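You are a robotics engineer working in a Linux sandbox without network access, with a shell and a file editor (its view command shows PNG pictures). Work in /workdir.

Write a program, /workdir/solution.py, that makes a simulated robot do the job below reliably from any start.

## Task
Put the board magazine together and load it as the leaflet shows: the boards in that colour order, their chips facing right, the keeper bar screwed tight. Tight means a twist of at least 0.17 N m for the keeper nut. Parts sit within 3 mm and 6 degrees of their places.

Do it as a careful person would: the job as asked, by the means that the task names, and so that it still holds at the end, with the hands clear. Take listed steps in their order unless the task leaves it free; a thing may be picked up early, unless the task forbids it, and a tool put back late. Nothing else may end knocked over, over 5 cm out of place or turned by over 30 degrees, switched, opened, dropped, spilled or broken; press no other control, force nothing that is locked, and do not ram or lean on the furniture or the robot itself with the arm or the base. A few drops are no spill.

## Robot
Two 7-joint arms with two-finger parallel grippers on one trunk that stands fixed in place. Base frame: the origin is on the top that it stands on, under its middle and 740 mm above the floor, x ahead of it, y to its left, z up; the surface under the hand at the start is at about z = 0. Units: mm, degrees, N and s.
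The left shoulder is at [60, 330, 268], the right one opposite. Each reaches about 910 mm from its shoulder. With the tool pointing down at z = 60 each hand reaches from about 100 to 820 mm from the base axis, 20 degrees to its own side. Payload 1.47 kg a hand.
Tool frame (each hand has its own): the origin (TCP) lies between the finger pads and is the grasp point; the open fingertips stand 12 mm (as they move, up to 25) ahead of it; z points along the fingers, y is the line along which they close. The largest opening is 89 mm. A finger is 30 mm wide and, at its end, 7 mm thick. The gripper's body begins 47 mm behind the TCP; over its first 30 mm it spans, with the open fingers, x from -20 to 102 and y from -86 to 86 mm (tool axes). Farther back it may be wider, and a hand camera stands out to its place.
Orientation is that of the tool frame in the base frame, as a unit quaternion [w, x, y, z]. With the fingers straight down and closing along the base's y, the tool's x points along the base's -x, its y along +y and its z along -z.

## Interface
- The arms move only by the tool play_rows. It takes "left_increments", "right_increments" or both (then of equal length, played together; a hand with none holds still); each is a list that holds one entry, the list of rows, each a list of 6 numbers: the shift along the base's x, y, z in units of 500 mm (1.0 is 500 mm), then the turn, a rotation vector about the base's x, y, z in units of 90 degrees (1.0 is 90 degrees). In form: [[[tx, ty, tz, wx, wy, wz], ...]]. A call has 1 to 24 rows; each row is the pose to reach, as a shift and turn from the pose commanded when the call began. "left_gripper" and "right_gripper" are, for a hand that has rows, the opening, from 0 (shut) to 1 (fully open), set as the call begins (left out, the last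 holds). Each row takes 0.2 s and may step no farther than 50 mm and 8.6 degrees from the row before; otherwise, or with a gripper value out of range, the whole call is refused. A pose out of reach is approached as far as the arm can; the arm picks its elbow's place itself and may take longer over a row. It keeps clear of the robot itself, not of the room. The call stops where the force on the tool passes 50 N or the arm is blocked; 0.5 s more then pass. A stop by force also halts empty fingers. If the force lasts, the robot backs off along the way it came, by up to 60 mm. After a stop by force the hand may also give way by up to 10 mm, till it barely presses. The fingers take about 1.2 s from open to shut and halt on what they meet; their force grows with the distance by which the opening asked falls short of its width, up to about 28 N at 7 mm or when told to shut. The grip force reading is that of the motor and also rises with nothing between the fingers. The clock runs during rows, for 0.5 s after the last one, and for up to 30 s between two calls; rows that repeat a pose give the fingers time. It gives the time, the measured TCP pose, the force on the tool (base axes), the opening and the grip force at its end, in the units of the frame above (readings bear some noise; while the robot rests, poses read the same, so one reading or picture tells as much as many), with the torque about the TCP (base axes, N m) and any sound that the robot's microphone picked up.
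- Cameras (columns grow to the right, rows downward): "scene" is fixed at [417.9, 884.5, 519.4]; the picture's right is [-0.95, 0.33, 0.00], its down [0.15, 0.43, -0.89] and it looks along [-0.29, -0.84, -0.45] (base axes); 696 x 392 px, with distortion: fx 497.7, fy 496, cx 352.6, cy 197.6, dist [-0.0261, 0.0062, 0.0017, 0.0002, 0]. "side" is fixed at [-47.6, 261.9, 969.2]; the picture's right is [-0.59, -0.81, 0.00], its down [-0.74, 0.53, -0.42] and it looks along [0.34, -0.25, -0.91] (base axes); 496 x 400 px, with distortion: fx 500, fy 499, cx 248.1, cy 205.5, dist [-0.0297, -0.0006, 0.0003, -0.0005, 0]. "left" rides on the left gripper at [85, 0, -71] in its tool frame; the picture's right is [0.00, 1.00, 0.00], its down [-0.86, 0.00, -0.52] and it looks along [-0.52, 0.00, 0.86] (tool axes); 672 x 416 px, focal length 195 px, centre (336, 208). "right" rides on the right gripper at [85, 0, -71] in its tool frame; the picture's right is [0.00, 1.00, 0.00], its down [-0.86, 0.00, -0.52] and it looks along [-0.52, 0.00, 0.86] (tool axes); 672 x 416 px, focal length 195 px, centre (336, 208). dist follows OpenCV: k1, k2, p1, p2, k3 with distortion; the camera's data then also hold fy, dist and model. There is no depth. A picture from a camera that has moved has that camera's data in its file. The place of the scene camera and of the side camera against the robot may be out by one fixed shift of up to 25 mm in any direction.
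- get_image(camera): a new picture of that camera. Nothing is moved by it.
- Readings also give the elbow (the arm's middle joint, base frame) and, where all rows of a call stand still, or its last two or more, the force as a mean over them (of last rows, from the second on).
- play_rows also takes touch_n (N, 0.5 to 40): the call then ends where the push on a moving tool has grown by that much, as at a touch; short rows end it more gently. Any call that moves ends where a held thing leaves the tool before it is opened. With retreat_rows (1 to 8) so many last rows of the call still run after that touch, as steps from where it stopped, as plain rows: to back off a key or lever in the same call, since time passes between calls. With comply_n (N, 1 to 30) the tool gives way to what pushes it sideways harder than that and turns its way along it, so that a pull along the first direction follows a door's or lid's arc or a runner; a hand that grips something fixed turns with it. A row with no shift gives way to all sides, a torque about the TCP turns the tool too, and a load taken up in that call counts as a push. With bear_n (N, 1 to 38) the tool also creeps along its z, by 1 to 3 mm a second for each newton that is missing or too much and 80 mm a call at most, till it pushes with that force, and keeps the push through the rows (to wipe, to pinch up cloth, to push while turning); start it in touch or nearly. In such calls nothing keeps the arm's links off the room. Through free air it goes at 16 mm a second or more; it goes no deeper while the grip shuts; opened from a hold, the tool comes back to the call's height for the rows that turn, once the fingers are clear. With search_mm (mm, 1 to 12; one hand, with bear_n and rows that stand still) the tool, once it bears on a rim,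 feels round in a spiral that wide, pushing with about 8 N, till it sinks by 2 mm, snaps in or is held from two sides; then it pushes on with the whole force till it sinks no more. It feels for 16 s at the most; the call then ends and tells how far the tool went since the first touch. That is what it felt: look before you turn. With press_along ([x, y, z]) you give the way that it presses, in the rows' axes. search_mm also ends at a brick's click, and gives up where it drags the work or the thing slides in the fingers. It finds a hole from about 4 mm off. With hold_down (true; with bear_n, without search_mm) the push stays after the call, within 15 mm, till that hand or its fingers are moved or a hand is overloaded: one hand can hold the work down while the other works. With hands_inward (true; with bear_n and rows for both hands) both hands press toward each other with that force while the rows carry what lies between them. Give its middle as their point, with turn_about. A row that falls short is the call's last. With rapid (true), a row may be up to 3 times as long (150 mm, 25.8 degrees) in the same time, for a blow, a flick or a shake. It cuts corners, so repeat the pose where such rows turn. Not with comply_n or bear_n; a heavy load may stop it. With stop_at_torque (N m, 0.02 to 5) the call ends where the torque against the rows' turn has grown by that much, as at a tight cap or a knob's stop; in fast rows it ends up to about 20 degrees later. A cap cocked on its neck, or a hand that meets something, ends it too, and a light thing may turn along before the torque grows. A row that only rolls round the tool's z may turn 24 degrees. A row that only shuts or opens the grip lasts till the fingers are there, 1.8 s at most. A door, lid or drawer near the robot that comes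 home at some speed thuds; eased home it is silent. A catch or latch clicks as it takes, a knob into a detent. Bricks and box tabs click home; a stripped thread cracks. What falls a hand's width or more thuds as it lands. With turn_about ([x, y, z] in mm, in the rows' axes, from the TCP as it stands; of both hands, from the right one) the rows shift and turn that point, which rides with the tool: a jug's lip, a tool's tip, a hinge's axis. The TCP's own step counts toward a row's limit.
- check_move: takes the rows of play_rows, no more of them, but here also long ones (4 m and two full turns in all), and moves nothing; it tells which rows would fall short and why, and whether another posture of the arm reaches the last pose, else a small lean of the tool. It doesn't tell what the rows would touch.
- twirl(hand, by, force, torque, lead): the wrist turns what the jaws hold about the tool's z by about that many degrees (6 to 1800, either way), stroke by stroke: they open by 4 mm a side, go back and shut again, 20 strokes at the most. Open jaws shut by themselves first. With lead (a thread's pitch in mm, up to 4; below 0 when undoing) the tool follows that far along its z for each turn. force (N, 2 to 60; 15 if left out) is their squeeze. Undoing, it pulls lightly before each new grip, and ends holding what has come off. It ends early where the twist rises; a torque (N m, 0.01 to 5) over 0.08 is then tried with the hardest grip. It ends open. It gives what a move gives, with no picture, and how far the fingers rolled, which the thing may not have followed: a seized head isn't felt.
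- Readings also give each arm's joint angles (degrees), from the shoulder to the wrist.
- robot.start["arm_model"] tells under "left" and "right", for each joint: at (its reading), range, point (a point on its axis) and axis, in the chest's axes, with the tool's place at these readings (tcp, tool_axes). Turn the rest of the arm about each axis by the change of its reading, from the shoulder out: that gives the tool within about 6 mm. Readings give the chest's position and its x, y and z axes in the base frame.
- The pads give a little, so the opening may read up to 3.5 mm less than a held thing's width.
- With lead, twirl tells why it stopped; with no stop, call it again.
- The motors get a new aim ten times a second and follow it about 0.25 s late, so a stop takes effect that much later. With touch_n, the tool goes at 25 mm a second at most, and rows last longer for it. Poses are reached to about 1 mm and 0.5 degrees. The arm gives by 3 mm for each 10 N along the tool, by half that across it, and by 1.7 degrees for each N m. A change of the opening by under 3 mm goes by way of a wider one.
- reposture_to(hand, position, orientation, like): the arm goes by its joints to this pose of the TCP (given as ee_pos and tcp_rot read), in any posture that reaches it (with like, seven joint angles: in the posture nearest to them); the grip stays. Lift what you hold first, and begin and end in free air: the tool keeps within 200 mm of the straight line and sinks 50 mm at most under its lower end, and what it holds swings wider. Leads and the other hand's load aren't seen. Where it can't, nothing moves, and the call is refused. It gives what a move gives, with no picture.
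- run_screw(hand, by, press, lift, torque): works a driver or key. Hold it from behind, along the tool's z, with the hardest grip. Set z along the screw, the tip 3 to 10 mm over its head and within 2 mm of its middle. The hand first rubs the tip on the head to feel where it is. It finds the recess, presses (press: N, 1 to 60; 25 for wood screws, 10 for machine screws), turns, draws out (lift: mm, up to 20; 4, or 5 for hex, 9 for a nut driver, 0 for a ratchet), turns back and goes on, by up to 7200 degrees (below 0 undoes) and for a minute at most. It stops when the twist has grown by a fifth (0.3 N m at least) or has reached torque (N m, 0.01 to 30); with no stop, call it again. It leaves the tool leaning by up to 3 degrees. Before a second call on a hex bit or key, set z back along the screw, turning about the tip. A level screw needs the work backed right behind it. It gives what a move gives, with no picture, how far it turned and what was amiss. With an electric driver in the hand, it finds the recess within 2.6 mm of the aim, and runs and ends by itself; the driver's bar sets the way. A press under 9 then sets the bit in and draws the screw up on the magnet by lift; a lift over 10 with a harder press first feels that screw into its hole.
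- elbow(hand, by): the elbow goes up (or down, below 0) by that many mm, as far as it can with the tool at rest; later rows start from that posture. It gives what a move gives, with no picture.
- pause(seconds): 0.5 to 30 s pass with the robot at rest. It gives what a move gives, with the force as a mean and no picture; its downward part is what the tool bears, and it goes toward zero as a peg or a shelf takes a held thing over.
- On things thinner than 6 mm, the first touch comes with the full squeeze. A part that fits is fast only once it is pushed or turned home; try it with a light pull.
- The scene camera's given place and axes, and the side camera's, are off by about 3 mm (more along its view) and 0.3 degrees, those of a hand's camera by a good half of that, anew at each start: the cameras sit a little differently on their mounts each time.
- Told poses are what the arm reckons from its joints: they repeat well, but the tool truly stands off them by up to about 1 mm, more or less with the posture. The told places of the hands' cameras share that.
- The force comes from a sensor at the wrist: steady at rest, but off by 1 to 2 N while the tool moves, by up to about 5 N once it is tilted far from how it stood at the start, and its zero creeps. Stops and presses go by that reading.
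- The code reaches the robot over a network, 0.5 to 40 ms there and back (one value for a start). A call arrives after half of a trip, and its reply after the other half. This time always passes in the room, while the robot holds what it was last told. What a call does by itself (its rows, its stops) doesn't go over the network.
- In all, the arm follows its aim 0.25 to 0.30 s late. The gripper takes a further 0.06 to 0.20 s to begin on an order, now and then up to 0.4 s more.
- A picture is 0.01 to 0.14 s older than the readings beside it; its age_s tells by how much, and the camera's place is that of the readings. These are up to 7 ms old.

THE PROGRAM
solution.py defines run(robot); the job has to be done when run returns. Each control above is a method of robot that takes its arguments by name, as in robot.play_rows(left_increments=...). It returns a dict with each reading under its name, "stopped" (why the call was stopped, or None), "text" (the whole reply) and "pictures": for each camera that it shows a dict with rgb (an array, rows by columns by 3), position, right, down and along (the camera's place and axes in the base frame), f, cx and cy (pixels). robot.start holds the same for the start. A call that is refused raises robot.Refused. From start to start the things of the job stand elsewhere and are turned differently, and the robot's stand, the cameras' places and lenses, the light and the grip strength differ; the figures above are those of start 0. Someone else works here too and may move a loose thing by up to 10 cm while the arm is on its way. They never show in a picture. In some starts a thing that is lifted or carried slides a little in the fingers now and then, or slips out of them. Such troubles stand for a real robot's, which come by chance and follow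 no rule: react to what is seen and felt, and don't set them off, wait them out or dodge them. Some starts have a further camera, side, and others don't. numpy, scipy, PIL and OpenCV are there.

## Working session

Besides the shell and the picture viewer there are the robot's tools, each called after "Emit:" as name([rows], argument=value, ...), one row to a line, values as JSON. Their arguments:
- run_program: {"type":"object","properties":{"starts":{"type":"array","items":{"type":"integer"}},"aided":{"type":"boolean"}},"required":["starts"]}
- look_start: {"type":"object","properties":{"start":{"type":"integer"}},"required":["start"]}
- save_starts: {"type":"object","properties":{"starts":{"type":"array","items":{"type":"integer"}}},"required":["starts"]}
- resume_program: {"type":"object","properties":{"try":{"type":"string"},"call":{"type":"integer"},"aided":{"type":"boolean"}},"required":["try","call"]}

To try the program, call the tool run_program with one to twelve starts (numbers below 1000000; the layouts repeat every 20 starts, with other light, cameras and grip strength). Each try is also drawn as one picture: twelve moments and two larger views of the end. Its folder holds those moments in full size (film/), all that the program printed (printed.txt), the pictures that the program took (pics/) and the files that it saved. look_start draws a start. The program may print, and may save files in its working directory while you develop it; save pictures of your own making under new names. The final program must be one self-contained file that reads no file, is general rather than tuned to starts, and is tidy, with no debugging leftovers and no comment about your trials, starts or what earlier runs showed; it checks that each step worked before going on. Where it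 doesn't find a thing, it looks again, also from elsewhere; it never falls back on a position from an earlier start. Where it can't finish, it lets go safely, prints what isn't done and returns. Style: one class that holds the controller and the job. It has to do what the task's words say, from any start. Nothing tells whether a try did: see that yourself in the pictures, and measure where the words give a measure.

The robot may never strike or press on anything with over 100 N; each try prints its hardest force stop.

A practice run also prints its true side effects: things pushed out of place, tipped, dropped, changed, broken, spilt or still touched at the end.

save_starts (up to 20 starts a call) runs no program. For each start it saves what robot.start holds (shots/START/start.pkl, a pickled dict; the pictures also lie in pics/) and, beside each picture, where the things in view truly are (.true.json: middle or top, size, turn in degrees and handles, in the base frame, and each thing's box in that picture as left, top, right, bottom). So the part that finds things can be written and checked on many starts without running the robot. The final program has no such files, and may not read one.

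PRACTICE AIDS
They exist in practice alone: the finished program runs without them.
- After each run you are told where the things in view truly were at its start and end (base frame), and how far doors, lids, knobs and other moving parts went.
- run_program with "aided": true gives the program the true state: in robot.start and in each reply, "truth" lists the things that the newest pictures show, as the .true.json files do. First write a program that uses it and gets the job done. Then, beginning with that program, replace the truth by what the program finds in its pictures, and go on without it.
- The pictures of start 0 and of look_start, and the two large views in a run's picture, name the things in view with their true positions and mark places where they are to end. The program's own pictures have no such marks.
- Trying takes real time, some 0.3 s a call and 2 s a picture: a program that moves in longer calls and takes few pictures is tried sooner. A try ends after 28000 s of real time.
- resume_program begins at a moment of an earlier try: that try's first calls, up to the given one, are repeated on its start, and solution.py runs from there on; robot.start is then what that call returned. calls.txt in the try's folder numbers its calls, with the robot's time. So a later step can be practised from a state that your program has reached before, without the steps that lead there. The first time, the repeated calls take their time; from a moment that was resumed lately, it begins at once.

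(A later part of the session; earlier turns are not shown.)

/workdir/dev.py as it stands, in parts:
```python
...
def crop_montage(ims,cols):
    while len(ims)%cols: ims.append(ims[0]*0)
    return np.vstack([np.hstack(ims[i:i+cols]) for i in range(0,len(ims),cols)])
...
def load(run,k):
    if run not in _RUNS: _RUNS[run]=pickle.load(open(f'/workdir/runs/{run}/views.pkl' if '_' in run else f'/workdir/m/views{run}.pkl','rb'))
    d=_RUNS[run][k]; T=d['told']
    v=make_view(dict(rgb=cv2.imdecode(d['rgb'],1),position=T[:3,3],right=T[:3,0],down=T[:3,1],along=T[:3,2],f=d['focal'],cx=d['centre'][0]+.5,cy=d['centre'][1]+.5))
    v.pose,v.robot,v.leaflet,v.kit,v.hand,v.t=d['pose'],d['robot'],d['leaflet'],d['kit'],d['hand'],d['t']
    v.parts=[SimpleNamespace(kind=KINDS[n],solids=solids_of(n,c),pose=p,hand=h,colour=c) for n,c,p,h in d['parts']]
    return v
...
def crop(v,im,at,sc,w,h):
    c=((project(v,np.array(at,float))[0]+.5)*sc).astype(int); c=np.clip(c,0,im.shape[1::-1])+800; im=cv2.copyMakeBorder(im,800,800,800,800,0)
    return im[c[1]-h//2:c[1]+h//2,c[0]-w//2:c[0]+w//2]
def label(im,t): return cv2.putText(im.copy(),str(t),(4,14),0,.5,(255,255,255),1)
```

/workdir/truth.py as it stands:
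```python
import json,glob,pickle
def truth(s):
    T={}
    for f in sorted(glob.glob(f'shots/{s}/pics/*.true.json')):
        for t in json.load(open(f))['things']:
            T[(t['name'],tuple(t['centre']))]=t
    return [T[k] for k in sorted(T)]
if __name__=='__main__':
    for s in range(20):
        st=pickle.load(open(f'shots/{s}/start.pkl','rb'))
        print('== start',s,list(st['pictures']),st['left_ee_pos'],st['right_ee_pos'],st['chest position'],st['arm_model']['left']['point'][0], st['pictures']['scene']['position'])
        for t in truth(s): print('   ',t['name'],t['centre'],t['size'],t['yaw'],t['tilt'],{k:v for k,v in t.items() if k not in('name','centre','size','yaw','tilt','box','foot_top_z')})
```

Emit:
run_program(starts=[100,101,102,103,104,105,106,107,108,109,111,115])

```text
start 100: the program ran to its end; ended at 1994 s after 729 calls; force stops 0; side effects: none; picture: runs/017_start100/film.png
truly, at the start (base frame, mm): grooved wall middle [394.0, 120.0, 44.0], turned -90.0 degrees; grooved wall middle [366.0, 120.0, 44.0], turned 90.0 degrees; green finished board middle [360.0, 396.0, 52.0], turned 0.0 degrees; green finished board middle [280.0, -84.0, 52.0], turned 0.0 degrees; blue finished board middle [360.0, -164.0, 52.0], turned 0.0 degrees; red finished board middle [280.0, 316.0, 52.0], turned 0.0 degrees; green finished board middle [280.0, -164.0, 52.0], turned 0.0 degrees; blue finished board middle [280.0, 396.0, 52.0], turned 0.0 degrees; blue finished board middle [360.0, 316.0, 52.0], turned 0.0 degrees; red finished board middle [360.0, -84.0, 52.0], turned 0.0 degrees; end plate middle [198.0, 345.0, 30.0], turned -90.0 degrees; end plate middle [198.0, -105.0, 30.0], turned -90.0 degrees;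 keeper bar middle [322.0, 120.0, 20.0], turned -90.0 degrees; keeper nut middle [55.0, 450.0, 7.0], turned 145.0 degrees; keeper nut middle [100.0, -4.0, 7.0], turned 68.0 degrees; board magazine leaflet middle [528.0, 108.0, 133.0], turned -90.0 degrees
truly, at the end (base frame, mm): grooved wall middle [271.0, 120.0, 50.0], turned -90.0 degrees; grooved wall middle [197.0, 120.0, 50.0], turned 90.0 degrees; green finished board middle [233.0, 107.0, 72.0], turned 0.0 degrees; green finished board middle [233.0, 195.0, 72.0], turned 0.0 degrees; blue finished board middle [234.0, 151.0, 72.0], turned 0.0 degrees; red finished board middle [234.0, 41.0, 72.0], turned 0.0 degrees; green finished board middle [234.0, 173.0, 72.0], turned 0.0 degrees; blue finished board middle [233.0, 85.0, 72.0], turned 0.0 degrees; blue finished board middle [234.0, 63.0, 72.0], turned 0.0 degrees; red finished board middle [234.0, 129.0, 72.0], turned 0.0 degrees; end plate middle [162.0, 329.0, 9.0], turned -90.0 degrees; end plate middle [234.0, 26.0, 64.0], turned 0.0 degrees; keeper bar middle [234.0, 120.0, 121.0], turned -90.0 degrees; keeper nut middle [234.0, 244.0, 132.0], turned 8.0 degrees; keeper nut middle [234.0, -4.0, 132.0], turned 67.0 degrees
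drops {0: 0.6341986968364237, 2: 0.5002736979167934, 4: 0.773135266253699, 10: 0.3336529721071578, 12: 0.24244714971334708, 13: 0.272026118186915}
the leaflet shows green, green, blue, red, green, blue, blue, red
dropped on purpose; trying again
the wall has to be held another way; trying again
dropped on purpose; trying again
FAILED plate2 the end plate lies where no hand can take it
dropped on purpose; trying again
dropped on purpose; trying again
dropped on purpose; trying again
dropped on purpose; trying again
the magazine is built, loaded and screwed tight

start 101: the program ran to its end; ended at 1877 s after 757 calls; force stops 0; side effects: none; picture: runs/017_start101/film.png
truly, at the start (base frame, mm): grooved wall middle [394.0, 120.0, 44.0], turned -90.0 degrees; grooved wall middle [366.0, 120.0, 44.0], turned 90.0 degrees; green finished board middle [360.0, 396.0, 52.0], turned 0.0 degrees; green finished board middle [280.0, -84.0, 52.0], turned 0.0 degrees; blue finished board middle [360.0, -164.0, 52.0], turned 0.0 degrees; red finished board middle [280.0, 316.0, 52.0], turned 0.0 degrees; green finished board middle [280.0, -164.0, 52.0], turned 0.0 degrees; blue finished board middle [280.0, 396.0, 52.0], turned 0.0 degrees; blue finished board middle [360.0, 316.0, 52.0], turned 0.0 degrees; red finished board middle [360.0, -84.0, 52.0], turned 0.0 degrees; end plate middle [198.0, 345.0, 30.0], turned -90.0 degrees; end plate middle [198.0, -105.0, 30.0], turned -90.0 degrees; keeper bar middle [322.0, 120.0, 20.0], turned -90.0 degrees; keeper nut middle [34.0, 207.0, 7.0], turned -114.0 degrees; keeper nut middle [152.0, -248.0, 7.0], turned 1.0 degrees; board magazine leaflet middle [539.0, 98.0, 133.0], turned -87.0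 degrees
truly, at the end (base frame, mm): grooved wall middle [271.0, 120.0, 50.0], turned -90.0 degrees; grooved wall middle [197.0, 120.0, 50.0], turned 90.0 degrees; green finished board middle [234.0, 107.0, 72.0], turned 0.0 degrees; green finished board middle [234.0, 195.0, 72.0], turned 0.0 degrees; blue finished board middle [234.0, 151.0, 72.0], turned 0.0 degrees; red finished board middle [234.0, 41.0, 72.0], turned 0.0 degrees; green finished board middle [234.0, 173.0, 72.0], turned 0.0 degrees; blue finished board middle [233.0, 85.0, 72.0], turned 0.0 degrees; blue finished board middle [234.0, 63.0, 72.0], turned 0.0 degrees; red finished board middle [234.0, 129.0, 72.0], turned 0.0 degrees; end plate middle [234.0, 215.0, 64.0], turned 180.0 degrees; end plate middle [234.0, 25.0, 64.0], turned 180.0 degrees; keeper bar middle [234.0, 120.0, 121.0], turned -90.0 degrees; keeper nut middle [234.0, 244.0, 132.0], turned -144.0 degrees; keeper nut middle [222.0, -143.0, 22.0], turned -73.0 degrees
drops {99: 0.2421506731999902, 2: 0.3111134783927356, 7: 0.7441215785799619, 6: 0.5603284202109027, 12: 0.8721893740818224, 13: 0.7545263347101808}
the leaflet shows green, green, blue, red, green, blue, blue, red
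dropped on purpose; trying again
the end plate slipped out; trying again
dropped on purpose; trying again
dropped on purpose; trying again
the fingers did not get hold of the keeper bar; trying again
the fingers did not get hold of the keeper bar; trying again
the fingers did not get hold of the keeper bar; trying again
the fingers did not get hold of the keeper bar; trying again
the fingers did not get hold of the keeper bar; trying again
the fingers did not get hold of the keeper bar; trying again
the left arm did not get there: it fell short; trying again
the left arm did not get there: it fell short; trying again
dropped on purpose; trying again
FAILED nut13 the keeper nut lies where no hand can take it
stopped, as the keeper nut lies where no hand can take it. Not done: the keeper nuts

start 102: the program ran to its end; ended at 226 s after 84 calls; force stops 0; side effects: none; picture: runs/017_start102/film.png
truly, at the start (base frame, mm): grooved wall middle [394.0, 70.0, 44.0], turned -90.0 degrees; grooved wall middle [366.0, 70.0, 44.0], turned 90.0 degrees; green finished board middle [360.0, 346.0, 52.0], turned 0.0 degrees; green finished board middle [280.0, -134.0, 52.0], turned 0.0 degrees; blue finished board middle [360.0, -214.0, 52.0], turned 0.0 degrees; red finished board middle [280.0, 266.0, 52.0], turned 0.0 degrees; green finished board middle [280.0, -214.0, 52.0], turned 0.0 degrees; blue finished board middle [280.0, 346.0, 52.0], turned 0.0 degrees; blue finished board middle [360.0, 266.0, 52.0], turned 0.0 degrees; red finished board middle [360.0, -134.0, 52.0], turned 0.0 degrees; end plate middle [198.0, 295.0, 30.0], turned -90.0 degrees; end plate middle [198.0, -155.0, 30.0], turned -90.0 degrees; keeper bar middle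 [322.0, 70.0, 20.0], turned -90.0 degrees; keeper nut middle [463.0, 398.0, 7.0], turned 125.0 degrees; keeper nut middle [396.0, -268.0, 15.0], turned -56.0 degrees; board magazine leaflet middle [550.0, 98.0, 133.0], turned -93.0 degrees
truly, at the end (base frame, mm): grooved wall middle [239.0, 69.0, 32.0], turned -89.0 degrees; grooved wall middle [197.0, 70.0, 50.0], turned 90.0 degrees; green finished board middle [360.0, 345.0, 52.0], turned 0.0 degrees; green finished board middle [280.0, -135.0, 52.0], turned 0.0 degrees; blue finished board middle [360.0, -215.0, 52.0], turned 0.0 degrees; red finished board middle [280.0, 265.0, 52.0], turned 0.0 degrees; green finished board middle [280.0, -215.0, 52.0], turned 0.0 degrees; blue finished board middle [280.0, 345.0, 52.0], turned 0.0 degrees; blue finished board middle [360.0, 265.0, 52.0], turned 0.0 degrees; red finished board middle [360.0, -135.0, 52.0], turned 0.0 degrees; end plate middle [198.0, 295.0, 30.0], turned -90.0 degrees; end plate middle [198.0, -155.0, 30.0], turned -90.0 degrees; keeper bar middle [322.0, 70.0, 20.0], turned -90.0 degrees; keeper nut middle [463.0, 398.0, 7.0], turned 125.0 degrees; keeper nut middle [396.0, -268.0, 15.0], turned -56.0 degrees
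drops {1: 0.8761537798478493, 2: 0.7788996869523309, 7: 0.9105598591326559, 4: 0.873736767283706, 12: 0.6883071095924517, 13: 0.40343607952649985}
the leaflet shows green, green, blue, red, green, blue, blue, red
dropped on purpose; trying again
FAILED wall1 the wall lies where no hand can take it
stopped, as the wall lies where no hand can take it. Not done: the walls, the end plates, the boards, the keeper bar, the keeper nuts

start 103: the program ran to its end; ended at 325 s after 110 calls; force stops 0; side effects: none; picture: runs/017_start103/film.png
truly, at the start (base frame, mm): grooved wall middle [394.0, 20.0, 44.0], turned -90.0 degrees; grooved wall middle [366.0, 20.0, 44.0], turned 90.0 degrees; green finished board middle [360.0, 296.0, 52.0], turned 0.0 degrees; green finished board middle [280.0, -184.0, 52.0], turned 0.0 degrees; blue finished board middle [360.0, -264.0, 52.0], turned 0.0 degrees; red finished board middle [280.0, 216.0, 52.0], turned 0.0 degrees; green finished board middle [280.0, -264.0, 52.0], turned 0.0 degrees; blue finished board middle [280.0, 296.0, 52.0], turned 0.0 degrees; blue finished board middle [360.0, 216.0, 52.0], turned 0.0 degrees; red finished board middle [360.0, -184.0, 52.0], turned 0.0 degrees; end plate middle [198.0, 245.0, 30.0], turned -90.0 degrees; end plate middle [198.0, -205.0, 30.0], turned -90.0 degrees; keeper bar middle [322.0, 20.0, 20.0], turned -90.0 degrees; keeper nut middle [346.0, 349.0, 15.0], turned -52.0 degrees; keeper nut middle [459.0, -249.0, 7.0], turned -135.0 degrees; board magazine leaflet middle [564.0, 51.0, 133.0], turned -89.0 degrees
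truly, at the end (base frame, mm): grooved wall middle [394.0, 20.0, 44.0], turned -90.0 degrees; grooved wall middle [268.0, 27.0, 32.0], turned 90.0 degrees; green finished board middle [360.0, 296.0, 52.0], turned 0.0 degrees; green finished board middle [280.0, -184.0, 52.0], turned 0.0 degrees; blue finished board middle [360.0, -264.0, 52.0], turned 0.0 degrees; red finished board middle [280.0, 216.0, 52.0], turned 0.0 degrees; green finished board middle [280.0, -264.0, 52.0], turned 0.0 degrees; blue finished board middle [280.0, 296.0, 52.0], turned 0.0 degrees; blue finished board middle [360.0, 216.0, 52.0], turned 0.0 degrees; red finished board middle [360.0, -184.0, 52.0], turned 0.0 degrees; end plate middle [198.0, 245.0, 30.0], turned -90.0 degrees; end plate middle [198.0, -205.0, 30.0], turned -90.0 degrees; keeper bar middle [322.0, 20.0, 20.0], turned -90.0 degrees; keeper nut middle [346.0, 349.0, 15.0], turned -52.0 degrees; keeper nut middle [459.0, -249.0, 7.0], turned -135.0 degrees
drops {0: 0.6533903783018928, 3: 0.7071078233542843, 5: 0.16701227750856668, 7: 0.5021410958287994, 99: 0.6175162417508843, 14: 0.10879967744216656}
the leaflet shows green, green, blue, red, green, blue, blue, red
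dropped on purpose; trying again
FAILED wall0 the wall is nowhere to be seen
stopped, as the wall is nowhere to be seen. Not done: the walls, the end plates, the boards, the keeper bar, the keeper nuts

start 104: the program ran to its end; ended at 1804 s after 656 calls; force stops 0; side effects: none; picture: runs/017_start104/film.png
truly, at the start (base frame, mm): grooved wall middle [394.0, 120.0, 44.0], turned -90.0 degrees; grooved wall middle [366.0, 120.0, 44.0], turned 90.0 degrees; green finished board middle [360.0, 396.0, 52.0], turned 0.0 degrees; green finished board middle [280.0, -84.0, 52.0], turned 0.0 degrees; blue finished board middle [360.0, -164.0, 52.0], turned 0.0 degrees; red finished board middle [280.0, 316.0, 52.0], turned 0.0 degrees; green finished board middle [280.0, -164.0, 52.0], turned 0.0 degrees; blue finished board middle [280.0, 396.0, 52.0], turned 0.0 degrees; blue finished board middle [360.0, 316.0, 52.0], turned 0.0 degrees; red finished board middle [360.0, -84.0, 52.0], turned 0.0 degrees; end plate middle [198.0, 345.0, 30.0], turned -90.0 degrees; end plate middle [198.0, -105.0, 30.0], turned -90.0 degrees; keeper bar middle [322.0, 120.0, 20.0], turned -90.0 degrees; keeper nut middle [165.0, 488.0, 10.0], turned 6.0 degrees; keeper nut middle [70.0, -218.0, 7.0], turned -98.0 degrees; board magazine leaflet middle [542.0, 133.0, 133.0], turned -94.0 degrees
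truly, at the end (base frame, mm): grooved wall middle [271.0, 120.0, 50.0], turned -90.0 degrees; grooved wall middle [197.0, 120.0, 50.0], turned 90.0 degrees; green finished board middle [234.0, 107.0, 72.0], turned 0.0 degrees; green finished board middle [234.0, 195.0, 72.0], turned 0.0 degrees; blue finished board middle [234.0, 151.0, 72.0], turned 0.0 degrees; red finished board middle [234.0, 41.0, 72.0], turned 0.0 degrees; green finished board middle [234.0, 173.0, 72.0], turned 0.0 degrees; blue finished board middle [234.0, 85.0, 72.0], turned 0.0 degrees; blue finished board middle [233.0, 63.0, 72.0], turned 0.0 degrees; red finished board middle [234.0, 129.0, 72.0], turned 0.0 degrees; end plate middle [234.0, 215.0, 64.0], turned 180.0 degrees; end plate middle [234.0, 25.0, 64.0], turned 0.0 degrees; keeper bar middle [301.0, 120.0, 17.0], turned -90.0 degrees; keeper nut middle [234.0, 244.0, 132.0], turned 17.0 degrees; keeper nut middle [234.0, -4.0, 132.0], turned 166.0 degrees
drops {99: 0.8480681859966185, 3: 0.17879371112990078, 4: 0.4690512057381272, 5: 0.9186027632541484, 13: 0.1585275919145997}
the leaflet shows green, green, blue, red, green, blue, blue, red
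dropped on purpose; trying again
dropped on purpose; trying again
the keeper bar slipped out; trying again
FAILED bar12 the keeper bar lies where no hand can take it
the left arm did not get there: it fell short; trying again
the magazine is built, loaded and screwed tight

start 105: the program ran to its end; ended at 269 s after 93 calls; force stops 0; side effects: none; picture: runs/017_start105/film.png
truly, at the start (base frame, mm): grooved wall middle [444.0, 70.0, 44.0], turned -90.0 degrees; grooved wall middle [416.0, 70.0, 44.0], turned 90.0 degrees; green finished board middle [410.0, 346.0, 52.0], turned 0.0 degrees; green finished board middle [330.0, -134.0, 52.0], turned 0.0 degrees; blue finished board middle [410.0, -214.0, 52.0], turned 0.0 degrees; red finished board middle [330.0, 266.0, 52.0], turned 0.0 degrees; green finished board middle [330.0, -214.0, 52.0], turned 0.0 degrees; blue finished board middle [330.0, 346.0, 52.0], turned 0.0 degrees; blue finished board middle [410.0, 266.0, 52.0], turned 0.0 degrees; red finished board middle [410.0, -134.0, 52.0], turned 0.0 degrees; end plate middle [248.0, 295.0, 30.0], turned -90.0 degrees; end plate middle [248.0, -155.0, 30.0], turned -90.0 degrees; keeper bar middle [372.0, 70.0, 20.0], turned -90.0 degrees; keeper nut middle [135.0, 59.0, 7.0], turned -1.0 degrees; keeper nut middle [38.0, -127.0, 7.0], turned -157.0 degrees; beige kit board middle [340.0, 70.0, 10.0], turned -90.0 degrees
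truly, at the end (base frame, mm): grooved wall middle [444.0, 70.0, 44.0], turned -90.0 degrees; grooved wall middle [291.0, 70.0, 32.0], turned 90.0 degrees; green finished board middle [410.0, 346.0, 52.0], turned 0.0 degrees; green finished board middle [330.0, -134.0, 52.0], turned 0.0 degrees; blue finished board middle [410.0, -214.0, 52.0], turned 0.0 degrees; red finished board middle [330.0, 266.0, 52.0], turned 0.0 degrees; green finished board middle [330.0, -214.0, 52.0], turned 0.0 degrees; blue finished board middle [330.0, 346.0, 52.0], turned 0.0 degrees; blue finished board middle [410.0, 266.0, 52.0], turned 0.0 degrees; red finished board middle [410.0, -134.0, 52.0], turned 0.0 degrees; end plate middle [248.0, 295.0, 30.0], turned -90.0 degrees; end plate middle [248.0, -155.0, 30.0], turned -90.0 degrees; keeper bar middle [372.0, 70.0, 20.0], turned -90.0 degrees; keeper nut middle [135.0, 59.0, 7.0], turned -1.0 degrees; keeper nut middle [38.0, -127.0, 7.0], turned -157.0 degrees
drops {0: 0.698311156253285, 3: 0.5153784486023929, 4: 0.24318593210591763, 6: 0.46215553488035166, 99: 0.15156661297704788, 14: 0.5346547497975435}
the leaflet shows green, green, blue, red, green, blue, blue, red
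dropped on purpose; trying again
FAILED wall0 the wall is nowhere to be seen
stopped, as the wall is nowhere to be seen. Not done: the walls, the end plates, the boards, the keeper bar, the keeper nuts

start 106: the program ran to its end; ended at 1940 s after 724 calls; force stops 0; side effects: none; picture: runs/017_start106/film.png
truly, at the start (base frame, mm): grooved wall middle [444.0, 20.0, 44.0], turned -90.0 degrees; grooved wall middle [416.0, 20.0, 44.0], turned 90.0 degrees; green finished board middle [410.0, 296.0, 52.0], turned 0.0 degrees; green finished board middle [330.0, -184.0, 52.0], turned 0.0 degrees; blue finished board middle [410.0, -264.0, 52.0], turned 0.0 degrees; red finished board middle [330.0, 216.0, 52.0], turned 0.0 degrees; green finished board middle [330.0, -264.0, 52.0], turned 0.0 degrees; blue finished board middle [330.0, 296.0, 52.0], turned 0.0 degrees; blue finished board middle [410.0, 216.0, 52.0], turned 0.0 degrees; red finished board middle [410.0, -184.0, 52.0], turned 0.0 degrees; end plate middle [248.0, 245.0, 30.0], turned -90.0 degrees; end plate middle [248.0, -205.0, 30.0], turned -90.0 degrees; keeper bar middle [372.0, 20.0, 20.0], turned -90.0 degrees; keeper nut middle [533.0, 275.0, 7.0], turned 158.0 degrees; keeper nut middle [174.0, -312.0, 7.0], turned 143.0 degrees; beige kit board middle [340.0, 20.0, 10.0], turned -90.0 degrees
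truly, at the end (base frame, mm): grooved wall middle [321.0, 20.0, 50.0], turned -90.0 degrees; grooved wall middle [247.0, 20.0, 50.0], turned 90.0 degrees; green finished board middle [284.0, 7.0, 72.0], turned 0.0 degrees; green finished board middle [284.0, 95.0, 72.0], turned 0.0 degrees; blue finished board middle [284.0, 51.0, 72.0], turned 0.0 degrees; red finished board middle [284.0, -59.0, 72.0], turned 0.0 degrees; green finished board middle [284.0, 73.0, 72.0], turned 0.0 degrees; blue finished board middle [284.0, -15.0, 72.0], turned 0.0 degrees; blue finished board middle [283.0, -37.0, 72.0], turned 0.0 degrees; red finished board middle [284.0, 29.0, 72.0], turned 0.0 degrees; end plate middle [284.0, 115.0, 64.0], turned -180.0 degrees; end plate middle [284.0, -74.0, 64.0], turned 0.0 degrees; keeper bar middle [285.0, 20.0, 121.0], turned -90.0 degrees; keeper nut middle [284.0, 144.0, 132.0], turned 100.0 degrees; keeper nut middle [284.0, -104.0, 132.0], turned -81.0 degrees
drops {99: 0.2957306395663768, 3: 0.8053478915163421, 11: 0.4773608088039837, 6: 0.670829338524347, 13: 0.12045943384095657}
the leaflet shows green, green, blue, red, green, blue, blue, red
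dropped on purpose; trying again
dropped on purpose; trying again
dropped on purpose; trying again
the right arm did not get there: stopped in row 19 (right hand): the held thing left the tool; the commanded pose is now the measured one; trying again
the board slipped out; trying again
the left arm did not get there: it fell short; trying again
the left arm did not get there: it fell short; trying again
dropped on purpose; trying again
the left arm did not get there: it fell short; trying again
the left arm did not get there: it fell short; trying again
the magazine is built, loaded and screwed tight

start 107: the program ran to its end; ended at 201 s after 65 calls; force stops 0; side effects: none; picture: runs/017_start107/film.png
truly, at the start (base frame, mm): grooved wall middle [394.0, 170.0, 44.0], turned -90.0 degrees; grooved wall middle [366.0, 170.0, 44.0], turned 90.0 degrees; green finished board middle [360.0, 446.0, 52.0], turned 0.0 degrees; green finished board middle [280.0, -34.0, 52.0], turned 0.0 degrees; blue finished board middle [360.0, -114.0, 52.0], turned 0.0 degrees; red finished board middle [280.0, 366.0, 52.0], turned 0.0 degrees; green finished board middle [280.0, -114.0, 52.0], turned 0.0 degrees; blue finished board middle [280.0, 446.0, 52.0], turned 0.0 degrees; blue finished board middle [360.0, 366.0, 52.0], turned 0.0 degrees; red finished board middle [360.0, -34.0, 52.0], turned 0.0 degrees; end plate middle [198.0, 395.0, 30.0], turned -90.0 degrees; end plate middle [198.0, -55.0, 30.0], turned -90.0 degrees; keeper bar middle [322.0, 170.0, 20.0], turned -90.0 degrees; keeper nut middle [235.0, 512.0, 15.0], turned -152.0 degrees; keeper nut middle [78.0, -234.0, 7.0], turned -135.0 degrees; board magazine leaflet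 middle [551.0, 132.0, 133.0], turned -93.0 degrees
truly, at the end (base frame, mm): grooved wall middle [394.0, 170.0, 44.0], turned -90.0 degrees; grooved wall middle [329.0, 170.0, 28.0], turned 90.0 degrees; green finished board middle [360.0, 445.0, 52.0], turned 0.0 degrees; green finished board middle [280.0, -35.0, 52.0], turned 0.0 degrees; blue finished board middle [360.0, -115.0, 52.0], turned 0.0 degrees; red finished board middle [280.0, 365.0, 52.0], turned 0.0 degrees; green finished board middle [280.0, -115.0, 52.0], turned 0.0 degrees; blue finished board middle [280.0, 445.0, 52.0], turned 0.0 degrees; blue finished board middle [360.0, 365.0, 52.0], turned 0.0 degrees; red finished board middle [360.0, -35.0, 52.0], turned 0.0 degrees; end plate middle [198.0, 395.0, 30.0], turned -90.0 degrees; end plate middle [198.0, -55.0, 30.0], turned -90.0 degrees; keeper bar middle [323.0, 170.0, 20.0], turned -90.0 degrees; keeper nut middle [235.0, 512.0, 15.0], turned -152.0 degrees; keeper nut middle [78.0, -234.0, 7.0], turned -135.0 degrees
drops {0: 0.20673478345464447, 3: 0.20649033234953001, 11: 0.8804318410001025, 10: 0.49768582590064026, 99: 0.6130990039918602, 13: 0.5076547411838679}
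the leaflet shows green, green, blue, red, green, blue, blue, red
dropped on purpose; trying again
FAILED wall0 the wall lies where no hand can take it
stopped, as the wall lies where no hand can take it. Not done: the walls, the end plates, the boards, the keeper bar, the keeper nuts

start 108: the program ran to its end; ended at 195 s after 63 calls; force stops 0; side effects: none; picture: runs/017_start108/film.png
truly, at the start (base frame, mm): grooved wall middle [394.0, 120.0, 44.0], turned -90.0 degrees; grooved wall middle [366.0, 120.0, 44.0], turned 90.0 degrees; green finished board middle [360.0, 396.0, 52.0], turned 0.0 degrees; green finished board middle [280.0, -84.0, 52.0], turned 0.0 degrees; blue finished board middle [360.0, -164.0, 52.0], turned 0.0 degrees; red finished board middle [280.0, 316.0, 52.0], turned 0.0 degrees; green finished board middle [280.0, -164.0, 52.0], turned 0.0 degrees; blue finished board middle [280.0, 396.0, 52.0], turned 0.0 degrees; blue finished board middle [360.0, 316.0, 52.0], turned 0.0 degrees; red finished board middle [360.0, -84.0, 52.0], turned 0.0 degrees; end plate middle [198.0, 345.0, 30.0], turned -90.0 degrees; end plate middle [198.0, -105.0, 30.0], turned -90.0 degrees; keeper bar middle [322.0, 120.0, 20.0], turned -90.0 degrees; keeper nut middle [282.0, 524.0, 7.0], turned 108.0 degrees; keeper nut middle [151.0, -66.0, 7.0], turned -158.0 degrees; board magazine leaflet middle [552.0, 83.0, 133.0], turned -88.0 degrees
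truly, at the end (base frame, mm): grooved wall middle [400.0, 120.0, 44.0], turned -90.0 degrees; grooved wall middle [383.0, 114.0, 53.0], turned 90.0 degrees; green finished board middle [360.0, 396.0, 52.0], turned 0.0 degrees; green finished board middle [280.0, -84.0, 52.0], turned 0.0 degrees; blue finished board middle [360.0, -164.0, 52.0], turned 0.0 degrees; red finished board middle [280.0, 316.0, 52.0], turned 0.0 degrees; green finished board middle [280.0, -164.0, 52.0], turned 0.0 degrees; blue finished board middle [280.0, 396.0, 52.0], turned 0.0 degrees; blue finished board middle [360.0, 316.0, 52.0], turned 0.0 degrees; red finished board middle [360.0, -84.0, 52.0], turned 0.0 degrees; end plate middle [198.0, 345.0, 30.0], turned -90.0 degrees; end plate middle [198.0, -105.0, 30.0], turned -90.0 degrees; keeper bar middle [322.0, 120.0, 20.0], turned -90.0 degrees; keeper nut middle [282.0, 524.0, 7.0], turned 108.0 degrees; keeper nut middle [151.0, -66.0, 7.0], turned -158.0 degrees
drops {0: 0.22641075083545656, 2: 0.12102455964922622, 8: 0.716282779783744, 11: 0.19228628237917028, 99: 0.3154577448476867, 14: 0.49318299170045443}
the leaflet shows green, green, blue, red, green, blue, blue, red
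dropped on purpose; trying again
FAILED wall0 the wall lies where no hand can take it
stopped, as the wall lies where no hand can take it. Not done: the walls, the end plates, the boards, the keeper bar, the keeper nuts

start 109: the program crashed; ended at 821 s after 389 calls; force stops 0; side effects: none; picture: runs/017_start109/film.png
truly, at the start (base frame, mm): grooved wall middle [394.0, 120.0, 44.0], turned -90.0 degrees; grooved wall middle [366.0, 120.0, 44.0], turned 90.0 degrees; green finished board middle [360.0, 396.0, 52.0], turned 0.0 degrees; green finished board middle [280.0, -84.0, 52.0], turned 0.0 degrees; blue finished board middle [360.0, -164.0, 52.0], turned 0.0 degrees; red finished board middle [280.0, 316.0, 52.0], turned 0.0 degrees; green finished board middle [280.0, -164.0, 52.0], turned 0.0 degrees; blue finished board middle [280.0, 396.0, 52.0], turned 0.0 degrees; blue finished board middle [360.0, 316.0, 52.0], turned 0.0 degrees; red finished board middle [360.0, -84.0, 52.0], turned 0.0 degrees; end plate middle [198.0, 345.0, 30.0], turned -90.0 degrees; end plate middle [198.0, -105.0, 30.0], turned -90.0 degrees; keeper bar middle [322.0, 120.0, 20.0], turned -90.0 degrees; keeper nut middle [121.0, 199.0, 7.0], turned -35.0 degrees; keeper nut middle [176.0, -234.0, 15.0], turned -153.0 degrees; board magazine leaflet middle [543.0, 64.0, 133.0], turned -94.0 degrees
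truly, at the end (base frame, mm): grooved wall middle [271.0, 120.0, 50.0], turned -90.0 degrees; grooved wall middle [197.0, 120.0, 50.0], turned 90.0 degrees; green finished board middle [234.0, 107.0, 72.0], turned 0.0 degrees; green finished board middle [234.0, 195.0, 72.0], turned 0.0 degrees; blue finished board middle [233.0, 151.0, 72.0], turned 0.0 degrees; red finished board middle [280.0, 315.0, 52.0], turned 0.0 degrees; green finished board middle [233.0, 173.0, 72.0], turned 0.0 degrees; blue finished board middle [234.0, 85.0, 72.0], turned 0.0 degrees; blue finished board middle [436.0, 132.0, 55.0], turned 178.0 degrees; red finished board middle [233.0, 129.0, 72.0], turned 0.0 degrees; end plate middle [234.0, 215.0, 64.0], turned -180.0 degrees; end plate middle [234.0, 26.0, 64.0], turned 0.0 degrees; keeper bar middle [322.0, 120.0, 20.0], turned -90.0 degrees; keeper nut middle [121.0, 199.0, 7.0], turned -35.0 degrees; keeper nut middle [176.0, -234.0, 15.0], turned -153.0 degrees
drops {99: 0.10521963069117116, 3: 0.8454587317907755, 9: 0.6663979945148257, 5: 0.6654288493510309, 12: 0.7689441342753155, 13: 0.2954383362788648}
the leaflet shows green, green, blue, red, green, blue, blue, red
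dropped on purpose; trying again
dropped on purpose; trying again
FAILED board5 the board is nowhere to be seen
Traceback (most recent call last):
  File "solution.py", line 1767, in run
    try: b.do_job()
         ~~~~~~~~^^
  File "solution.py", line 1667, in do_job
    steps[0][1]()
    ~~~~~~~~~~~^^
  File "solution.py", line 1630, in load_boards
    self.install(board)
    ~~~~~~~~~~~~^^^^^^^
  File "solution.py", line 1727, in outer
    if after: after(self, r, *a, **k)
              ~~~~~^^^^^^^^^^^^^^^^^^
  File "solution.py", line 1759, in <lambda>
    _wrap('install', before=lambda s, it: _log('INSTALL', _name(it), getattr(it, 'colour', ''), 'goal', _p(it.goal)), after=lambda s, r, it: _log('HOME', _name(it), error_of(it)[0], round(error_of(it)[1], 1)))
                                                                                                                                                                     ~~~~~~~~^^^^
  File "solution.py", line 466, in error_of
    errors = [step_between(item.goal @ turn(z=yaw), item.pose) for yaw in item.kind.turns]
              ~~~~~~~~~~~~^^^^^^^^^^^^^^^^^^^^^^^^^^^^^^^^^^^^
  File "solution.py", line 54, in step_between
    return np.r_[goal[:3, 3] - start[:3, 3], untwist(goal @ inverse(start))[3:]]
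                 ~~~~^^^^^^^
TypeError: 'NoneType' object is not subscriptable

start 111: the program crashed; ended at 1505 s after 651 calls; force stops 0; side effects: none; picture: runs/017_start111/film.png
truly, at the start (base frame, mm): grooved wall middle [444.0, 120.0, 44.0], turned -90.0 degrees; grooved wall middle [416.0, 120.0, 44.0], turned 90.0 degrees; green finished board middle [410.0, 396.0, 52.0], turned 0.0 degrees; green finished board middle [330.0, -84.0, 52.0], turned 0.0 degrees; blue finished board middle [410.0, -164.0, 52.0], turned 0.0 degrees; red finished board middle [330.0, 316.0, 52.0], turned 0.0 degrees; green finished board middle [330.0, -164.0, 52.0], turned 0.0 degrees; blue finished board middle [330.0, 396.0, 52.0], turned 0.0 degrees; blue finished board middle [410.0, 316.0, 52.0], turned 0.0 degrees; red finished board middle [410.0, -84.0, 52.0], turned 0.0 degrees; end plate middle [248.0, 345.0, 30.0], turned -90.0 degrees; end plate middle [248.0, -105.0, 30.0], turned -90.0 degrees; keeper bar middle [372.0, 120.0, 20.0], turned -90.0 degrees; keeper nut middle [553.0, 373.0, 7.0], turned 87.0 degrees; keeper nut middle [176.0, -14.0, 7.0], turned -128.0 degrees; magazine base middle [284.0, 120.0, 72.0], turned -90.0 degrees
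truly, at the end (base frame, mm): grooved wall middle [320.0, 122.0, 64.0], turned -90.0 degrees; grooved wall middle [247.0, 122.0, 64.0], turned 90.0 degrees; green finished board middle [283.0, 109.0, 72.0], turned 0.0 degrees; green finished board middle [283.0, 197.0, 72.0], turned 0.0 degrees; blue finished board middle [283.0, 153.0, 72.0], turned 0.0 degrees; red finished board middle [330.0, 315.0, 52.0], turned 0.0 degrees; green finished board middle [283.0, 175.0, 72.0], turned 0.0 degrees; blue finished board middle [283.0, 87.0, 72.0], turned 0.0 degrees; blue finished board middle [158.0, 124.0, 4.0], turned 154.0 degrees; red finished board middle [283.0, 131.0, 72.0], turned 0.0 degrees; end plate middle [283.0, 217.0, 78.0], turned 180.0 degrees; end plate middle [283.0, 27.0, 78.0], turned 180.0 degrees; keeper bar middle [372.0, 120.0, 20.0], turned -90.0 degrees; keeper nut middle [553.0, 373.0, 7.0], turned 87.0 degrees; keeper nut middle [172.0, 2.0, 12.0], turned -166.0 degrees
drops {1: 0.13631936571933018, 2: 0.7668284190300546, 5: 0.896162998636288, 8: 0.6137835493559612, 12: 0.8667912184338072, 13: 0.42624244683673185}
the leaflet shows green, green, blue, red, green, blue, blue, red
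dropped on purpose; trying again
dropped on purpose; trying again
the end plate did not go in; trying again
the fingers did not get hold of the end plate; trying again
the fingers did not get hold of the end plate; trying again
FAILED plate3 the end plate could not be put in
dropped on purpose; trying again
dropped on purpose; trying again
FAILED board5 the board is nowhere to be seen
Traceback (most recent call last):
  File "solution.py", line 1767, in run
    try: b.do_job()
         ~~~~~~~~^^
  File "solution.py", line 1667, in do_job
    steps[0][1]()
    ~~~~~~~~~~~^^
  File "solution.py", line 1630, in load_boards
    self.install(board)
    ~~~~~~~~~~~~^^^^^^^
  File "solution.py", line 1727, in outer
    if after: after(self, r, *a, **k)
              ~~~~~^^^^^^^^^^^^^^^^^^
  File "solution.py", line 1759, in <lambda>
    _wrap('install', before=lambda s, it: _log('INSTALL', _name(it), getattr(it, 'colour', ''), 'goal', _p(it.goal)), after=lambda s, r, it: _log('HOME', _name(it), error_of(it)[0], round(error_of(it)[1], 1)))
                                                                                                                                                                     ~~~~~~~~^^^^
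  File "solution.py", line 466, in error_of
    errors = [step_between(item.goal @ turn(z=yaw), item.pose) for yaw in item.kind.turns]
              ~~~~~~~~~~~~^^^^^^^^^^^^^^^^^^^^^^^^^^^^^^^^^^^^
  File "solution.py", line 54, in step_between
    return np.r_[goal[:3, 3] - start[:3, 3], untwist(goal @ inverse(start))[3:]]
                 ~~~~^^^^^^^
TypeError: 'NoneType' object is not subscriptable

start 115: the program ran to its end; ended at 250 s after 89 calls; force stops 0; side effects: none; picture: runs/017_start115/film.png
truly, at the start (base frame, mm): grooved wall middle [394.0, 120.0, 44.0], turned -90.0 degrees; grooved wall middle [366.0, 120.0, 44.0], turned 90.0 degrees; green finished board middle [360.0, 396.0, 52.0], turned 0.0 degrees; green finished board middle [280.0, -84.0, 52.0], turned 0.0 degrees; blue finished board middle [360.0, -164.0, 52.0], turned 0.0 degrees; red finished board middle [280.0, 316.0, 52.0], turned 0.0 degrees; green finished board middle [280.0, -164.0, 52.0], turned 0.0 degrees; blue finished board middle [280.0, 396.0, 52.0], turned 0.0 degrees; blue finished board middle [360.0, 316.0, 52.0], turned 0.0 degrees; red finished board middle [360.0, -84.0, 52.0], turned 0.0 degrees; end plate middle [198.0, 345.0, 30.0], turned -90.0 degrees; end plate middle [198.0, -105.0, 30.0], turned -90.0 degrees; keeper bar middle [322.0, 120.0, 20.0], turned -90.0 degrees; keeper nut middle [408.0, 281.0, 15.0], turned 100.0 degrees; keeper nut middle [320.0, -248.0, 10.0], turned 132.0 degrees; board magazine leaflet middle [546.0, 130.0, 133.0], turned -86.0 degrees
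truly, at the end (base frame, mm): grooved wall middle [315.0, 124.0, 29.0], turned -91.0 degrees; grooved wall middle [198.0, 120.0, 50.0], turned 90.0 degrees; green finished board middle [360.0, 395.0, 52.0], turned 0.0 degrees; green finished board middle [280.0, -85.0, 52.0], turned 0.0 degrees; blue finished board middle [360.0, -165.0, 52.0], turned 0.0 degrees; red finished board middle [280.0, 315.0, 52.0], turned 0.0 degrees; green finished board middle [280.0, -165.0, 52.0], turned 0.0 degrees; blue finished board middle [280.0, 395.0, 52.0], turned 0.0 degrees; blue finished board middle [360.0, 315.0, 52.0], turned 0.0 degrees; red finished board middle [360.0, -85.0, 52.0], turned 0.0 degrees; end plate middle [198.0, 345.0, 30.0], turned -90.0 degrees; end plate middle [198.0, -105.0, 30.0], turned -90.0 degrees; keeper bar middle [321.0, 120.0, 20.0], turned -91.0 degrees; keeper nut middle [408.0, 281.0, 15.0], turned 100.0 degrees; keeper nut middle [320.0, -248.0, 10.0], turned 131.0 degrees
drops {1: 0.449848840297122, 2: 0.9472943071454263, 4: 0.6081461527982815, 7: 0.929020348643901, 99: 0.45198343547661424, 13: 0.10774636664443}
the leaflet shows green, green, blue, red, green, blue, blue, red
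dropped on purpose; trying again
FAILED wall1 the wall lies where no hand can take it
stopped, as the wall lies where no hand can take it. Not done: the walls, the end plates, the boards, the keeper bar, the keeper nuts
```

```bash
cd /workdir; for f in runs/01[4-7]_*/log.txt; do grep -B4 -E "slipped out" $f | grep -E " (play_|take) |slipped" | sed -E 's/ +/ /g; s/\[[-0-9, ]{15,}\]//' | cut -c1-150 | tail -n 40 | sed "s|^|${f:5:12} |"; done | cut -c1-160 | head -90
```

```text
015_start51/  134.7 18 l play_ {'touch_n': 6} [158. 0.1 97.3] F [0.0, 0.0, 0.3] op 24.8  
015_start51/  136.1 18 l play_ [161.9 1.1 97.2] F [-0.1, 0.0, 0.5] op 24.8  
015_start51/  138.0 18 l play_ {'touch_n': 6} [161. 0.3 80.9] F [-0.2, 0.3, 0.4] op 24.8  
015_start51/  139.4 18 l play_ [161.5 0.2 81. ] F [1.2, 0.2, 0.3] op 7.1  
015_start51/  143.1 18 !! call the wall slipped out
016_start60/  130.8 21 r play_ {'touch_n': 6} [156.9 -0.4 97.8] F [-0.3, 0.5, 0.2] op 24.3  
016_start60/  132.2 21 r play_ [161.9 0.4 98. ] F [-0.6, -0.2, 0.2] op 24.3  
016_start60/  134.1 21 r play_ {'touch_n': 6} [162.8 1. 80.7] F [-0.2, 0.0, 0.1] op 24.3  
016_start60/  135.5 21 r play_ [162.7 1. 80.7] F [-0.5, 0.0, 0.1] op 7.0  
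016_start60/  136.8 21 !! call the wall slipped out
016_start60/  588.1 69 l play_ {'touch_n': 6} [ 50.9 272.1 112.3] F [0.3, 0.0, 0.0] op 25.0  
016_start60/  589.4 69 l play_ [ 51.7 280.6 112.2] F [-0.1, -0.3, 0.1] op 25.0  
016_start60/  591.0 69 l play_ {'touch_n': 6} [ 49.6 280.4 101.4] F [0.3, -0.7, -0.1] op 25.0  
016_start60/  592.3 69 l play_ [ 49.5 280.3 101.3] F [0.2, -0.6, 0.1] op 6.7  
016_start60/  596.5 69 !! call the board slipped out
016_start60/  917.5 128 l play_ [-180.2 352.2 45.3] F [-0.2, 0.1, 0.1] op 41.9  
016_start60/  919.4 128 l play_ {'touch_n': 6} [-179.6 343.4 30. ] F [-0.2, -0.1, 0.2] op 41.9  
016_start60/  920.8 128 l play_ [-179.6 343.4 29.9] F [0.1, -0.2, 0.1] op 25.0  
016_start60/  925.5 129 !! call the keeper nut slipped out
016_start66/  583.4 59 !! call the board slipped out
016_start66/  1184.8 120 l play_ [-102.6 -324.6 47.8] F [-0.7, 0.4, 0.1] op 41.6  
016_start66/  1187.0 120 l play_ {'touch_n': 6} [-106. -328.1 30.6] F [-0.5, 0.5, -0.1] op 41.6  
016_start66/  1188.3 120 l play_ [-106. -328. 30.6] F [-0.5, 0.5, -0.2] op 24.1  
016_start66/  1193.4 120 !! call the keeper nut slipped out
016_start69/  205.9 32 r play_ {'touch_n': 6} [ -36. -240.4 70.2] F [0.0, -0.6, -0.1] op 21.9  
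016_start69/  207.2 32 r play_ [ -36. -240.2 70.3] F [0.0, -0.4, 0.1] op 21.9  
016_start69/  208.8 32 r play_ {'touch_n': 6} [ -35.8 -240.1 60.1] F [0.2, -0.4, 0.1] op 21.9  
016_start69/  210.1 32 r play_ [ -36.1 -240.2 59.9] F [-1.4, 0.2, 0.3] op 3.9  
016_start69/  211.4 32 !! call the end plate slipped out
016_start74/  306.8 38 r play_ {'touch_n': 6} [ 125.7 -287.8 113.2] F [0.0, -0.4, 0.4] op 24.8  
016_start74/  308.1 38 r play_ [ 125.3 -279.3 114.1] F [-0.2, -0.5, 0.1] op 24.8  
016_start74/  309.9 38 r play_ {'touch_n': 6} [ 125.6 -279.9 102.2] F [-0.2, -0.5, 0.3] op 24.8  
016_start74/  311.2 38 r play_ [ 125.6 -279.9 102.1] F [-0.1, -0.6, 0.3] op 6.9  
016_start74/  315.4 38 !! call the board slipped out
017_start101  316.2 59 r play_ [ -35.9 -239.5 69.9] F [-0.1, 0.0, 0.2] op 22.1  
017_start101  317.8 59 r play_ {'touch_n': 6} [ -36. -239.7 60.8] F [-0.3, 0.2, 0.0] op 22.1  
017_start101  319.2 59 r play_ [ -36. -239.7 60.8] F [-0.2, 0.2, -0.1] op 4.1  
017_start101  324.9 59 r play_ [ -8.8 -179.4 224.3] F [-0.2, 0.2, 0.0] op 12.0  
017_start101  324.9 59 !! call the end plate slipped out
017_start104  1041.2 300 r play_ [96. -2.3 57.9] F [0.3, 0.3, -0.5] op 27.7  
017_start104  1043.3 300 r play_ {'touch_n': 6} [92.3 -2.2 40.3] F [0.5, 0.1, -0.1] op 27.1  
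017_start104  1044.5 300 r play_ [92.4 -2.1 40.5] F [0.2, -0.2, 0.6] op 22.8  
017_start104  1049.4 300 r play_ [ 29.8 0.9 188.7] F [0.3, -0.3, -0.2] op 11.9  
017_start104  1049.4 300 !! call the keeper bar slipped out
017_start106  926.0 124 r play_ [ 15.7 -56.4 328.6] F [0.4, 0.1, -0.2] op 11.9  
017_start106  926.0 124 !! call the board slipped out
```

```bash
cd /workdir && for s in 103 105; do echo == $s; grep -A200 DROP runs/017_start$s/log.txt | grep -E "DROP|look|likel|edges|take|LOC|locate|!!|register" | sed -E 's/ +/ /g; s/kit \[.*//' | cut -c1-130 | head -32; done
```

```text
== 103
 97.4 22 DROP wall0 [ -8.6 6.3 196.1 0.2 0.4 90.1]
 98.5 22 !! travel dropped on purpose
 98.5 22 LOCATE wall0
 111.1 23 look 9 l True [ 65.3 49.1 352.9] 
 119.4 23 look 10 l True [-53.6 -67.3 352.9] 
 124.2 24 look 11 l True [-84.9 48.8 352.3] 
 124.2 37 likeliest 3 14 [ 44.6 -6.4 7.1 85.3 -78.3 -63. ] lean 107 0.8 616
 124.2 37 likeliest 3 14 [ 41.2 9.8 16.4 76. -75.1 -65.3] lean 98 0.9 580
 124.2 40 edges 3 0 [240 -9 187 79] [ 41.5 9.7 16. 76.1 -74.6 -65.6] lean 98 0.88
 160.4 41 look 12 r True [123.5 10.4 221.7] 
 165.1 41 look 13 r True [ 43. -72.6 221.2] 
 174.2 42 look 14 r True [ 0.9 81. 222.1] 
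 174.2 54 likeliest 3 14 [ 43.3 4.5 17.8 59.2 -70.5 -68.4] lean 85 0.51 2704
 174.2 54 likeliest 3 14 [43.3 4.6 18.5 69.6 74.2 59.9] lean 95 0.48 2592
 201.3 55 look 15 l True [-19.6 128.8 461.9] 
 212.6 56 look 16 l True [ 96.3 398.1 462.2] 
 217.0 56 look 17 l True [152.7 251.3 461.3] 
 230.2 57 look 18 r True [ -16.3 -171.7 458.5] 
 241.5 57 look 19 r True [ 97.7 -433.8 460. ] 
 245.8 57 look 20 r True [ 149.7 -290.3 459.1] 
 251.1 73 likeliest 6 14 [ 64. 36.7 4.6 36. 116.4 112.1] lean 94 0.0 -48
 251.1 73 likeliest 6 14 [ 64. 36.7 4.6 85.8 -16.1 -27.6] lean 86 0.0 -49
 275.2 74 look 21 l True [-20.4 130.5 462.2] 
 286.5 74 look 22 l True [ 96.5 396.8 463.2] 
 290.8 75 look 23 l True [153.5 250.6 462.1] 
 304.0 75 look 24 r True [ -16.3 -172.1 458. ] 
 315.2 76 look 25 r True [ 98.1 -435.3 459.1] 
 319.6 76 look 26 r True [ 150. -290.2 458.1] 
 324.8 81 likeliest 6 2 [128.7 1.4 6.9 -2.7 -2.5 90. ] lean 3 0.63 -2202
 324.8 81 !! locate the wall is nowhere to be seen
== 105
 94.8 21 DROP wall0 [-33.7 0.4 218.1 -0.2 0.4 90.1]
 96.0 21 !! travel dropped on purpose
 96.0 21 LOCATE wall0
 102.5 21 look 9 r True [-84.4 0.3 305.8] 
 112.5 22 look 10 r True [-199.2 -71.3 251.9] 
 118.8 22 look 11 r True [-197.4 69.7 253. ] 
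 118.8 33 likeliest 3 14 [120.8 285.1 41.1 1. -2.8 57.9] lean 3 0.22 -888
 118.8 33 likeliest 3 14 [118.7 276.7 42.8 -82.9 156. 5.2] lean 175 0.18 -935
 137.6 33 look 12 l True [-66.1 80.8 459.6] 
 149.0 34 look 13 l True [ 46.5 343.2 459. ] 
 153.3 34 look 14 l True [100.8 200.3 459.4] 
 166.5 35 look 15 r True [ -67.9 -222.5 455.7] 
 177.9 35 look 16 r True [ 45.7 -487.1 456.4] 
 182.3 35 look 17 r True [ 101.2 -341.4 458.3] 
 187.6 59 likeliest 6 14 [ 35.5 -148.7 -12.2 117.9 125.9 11.7] lean 169 0.02 -620
 187.6 59 likeliest 6 14 [ 55.6 -201.5 -8.5 111.8 130.9 13.1] lean 169 0.01 -785
 219.1 59 look 18 l True [-67.3 80.3 458.7] 
 230.4 60 look 19 l True [ 46.2 342.4 458.6] 
 234.8 60 look 20 l True [ 99.6 200.7 459.1] 
 248.3 61 look 21 r True [ -67.8 -222.1 457.3] 
 259.7 61 look 22 r True [ 45.7 -488.5 456.8] 
 264.0 62 look 23 r True [ 101.4 -341.3 457.7] 
 269.4 74 likeliest 6 14 [ 36.5 -221.4 -1.7 81.5 -46.4 -45.8] lean 90 0.0 -3
 269.4 74 likeliest 6 14 [ 36.5 -221.4 -1.7 51.4 91. 91.5] lean 90 0.0 -3
 269.4 74 !! locate the wall is nowhere to be seen
```

```bash
cd /workdir && cat > t_at.py <<'E'
from dev import *
# t_at.py scale  RUN:view:x,y,z ... crops round a point
sc=float(sys.argv[1]); ims=[]
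for a in sys.argv[2:]:
    run,ks,at=a.split(':')
    for k in map(int,ks.split(',')):
        v=load(run if '_' in run else '017_start'+run,k)
        im=cv2.resize(np.clip(255*(v.rgb[:,:,::-1]/255)**.8,0,255).astype(np.uint8),None,fx=sc,fy=sc,interpolation=cv2.INTER_CUBIC)
        ims.append(label(crop(v,im,eval(at),sc,400,300),f'{run} {k}'))
cv2.imwrite('v/a.png',crop_montage(ims,4))
E
python3 t_at.py 1.5 103:9,12,13,14:34,7,32 105:9,10,14,17:7,0,32 102:16:5,0,32 107:12:95,0,28 108:12:149,0,50 115:16:81,0,28
```

```text
(no output)
```

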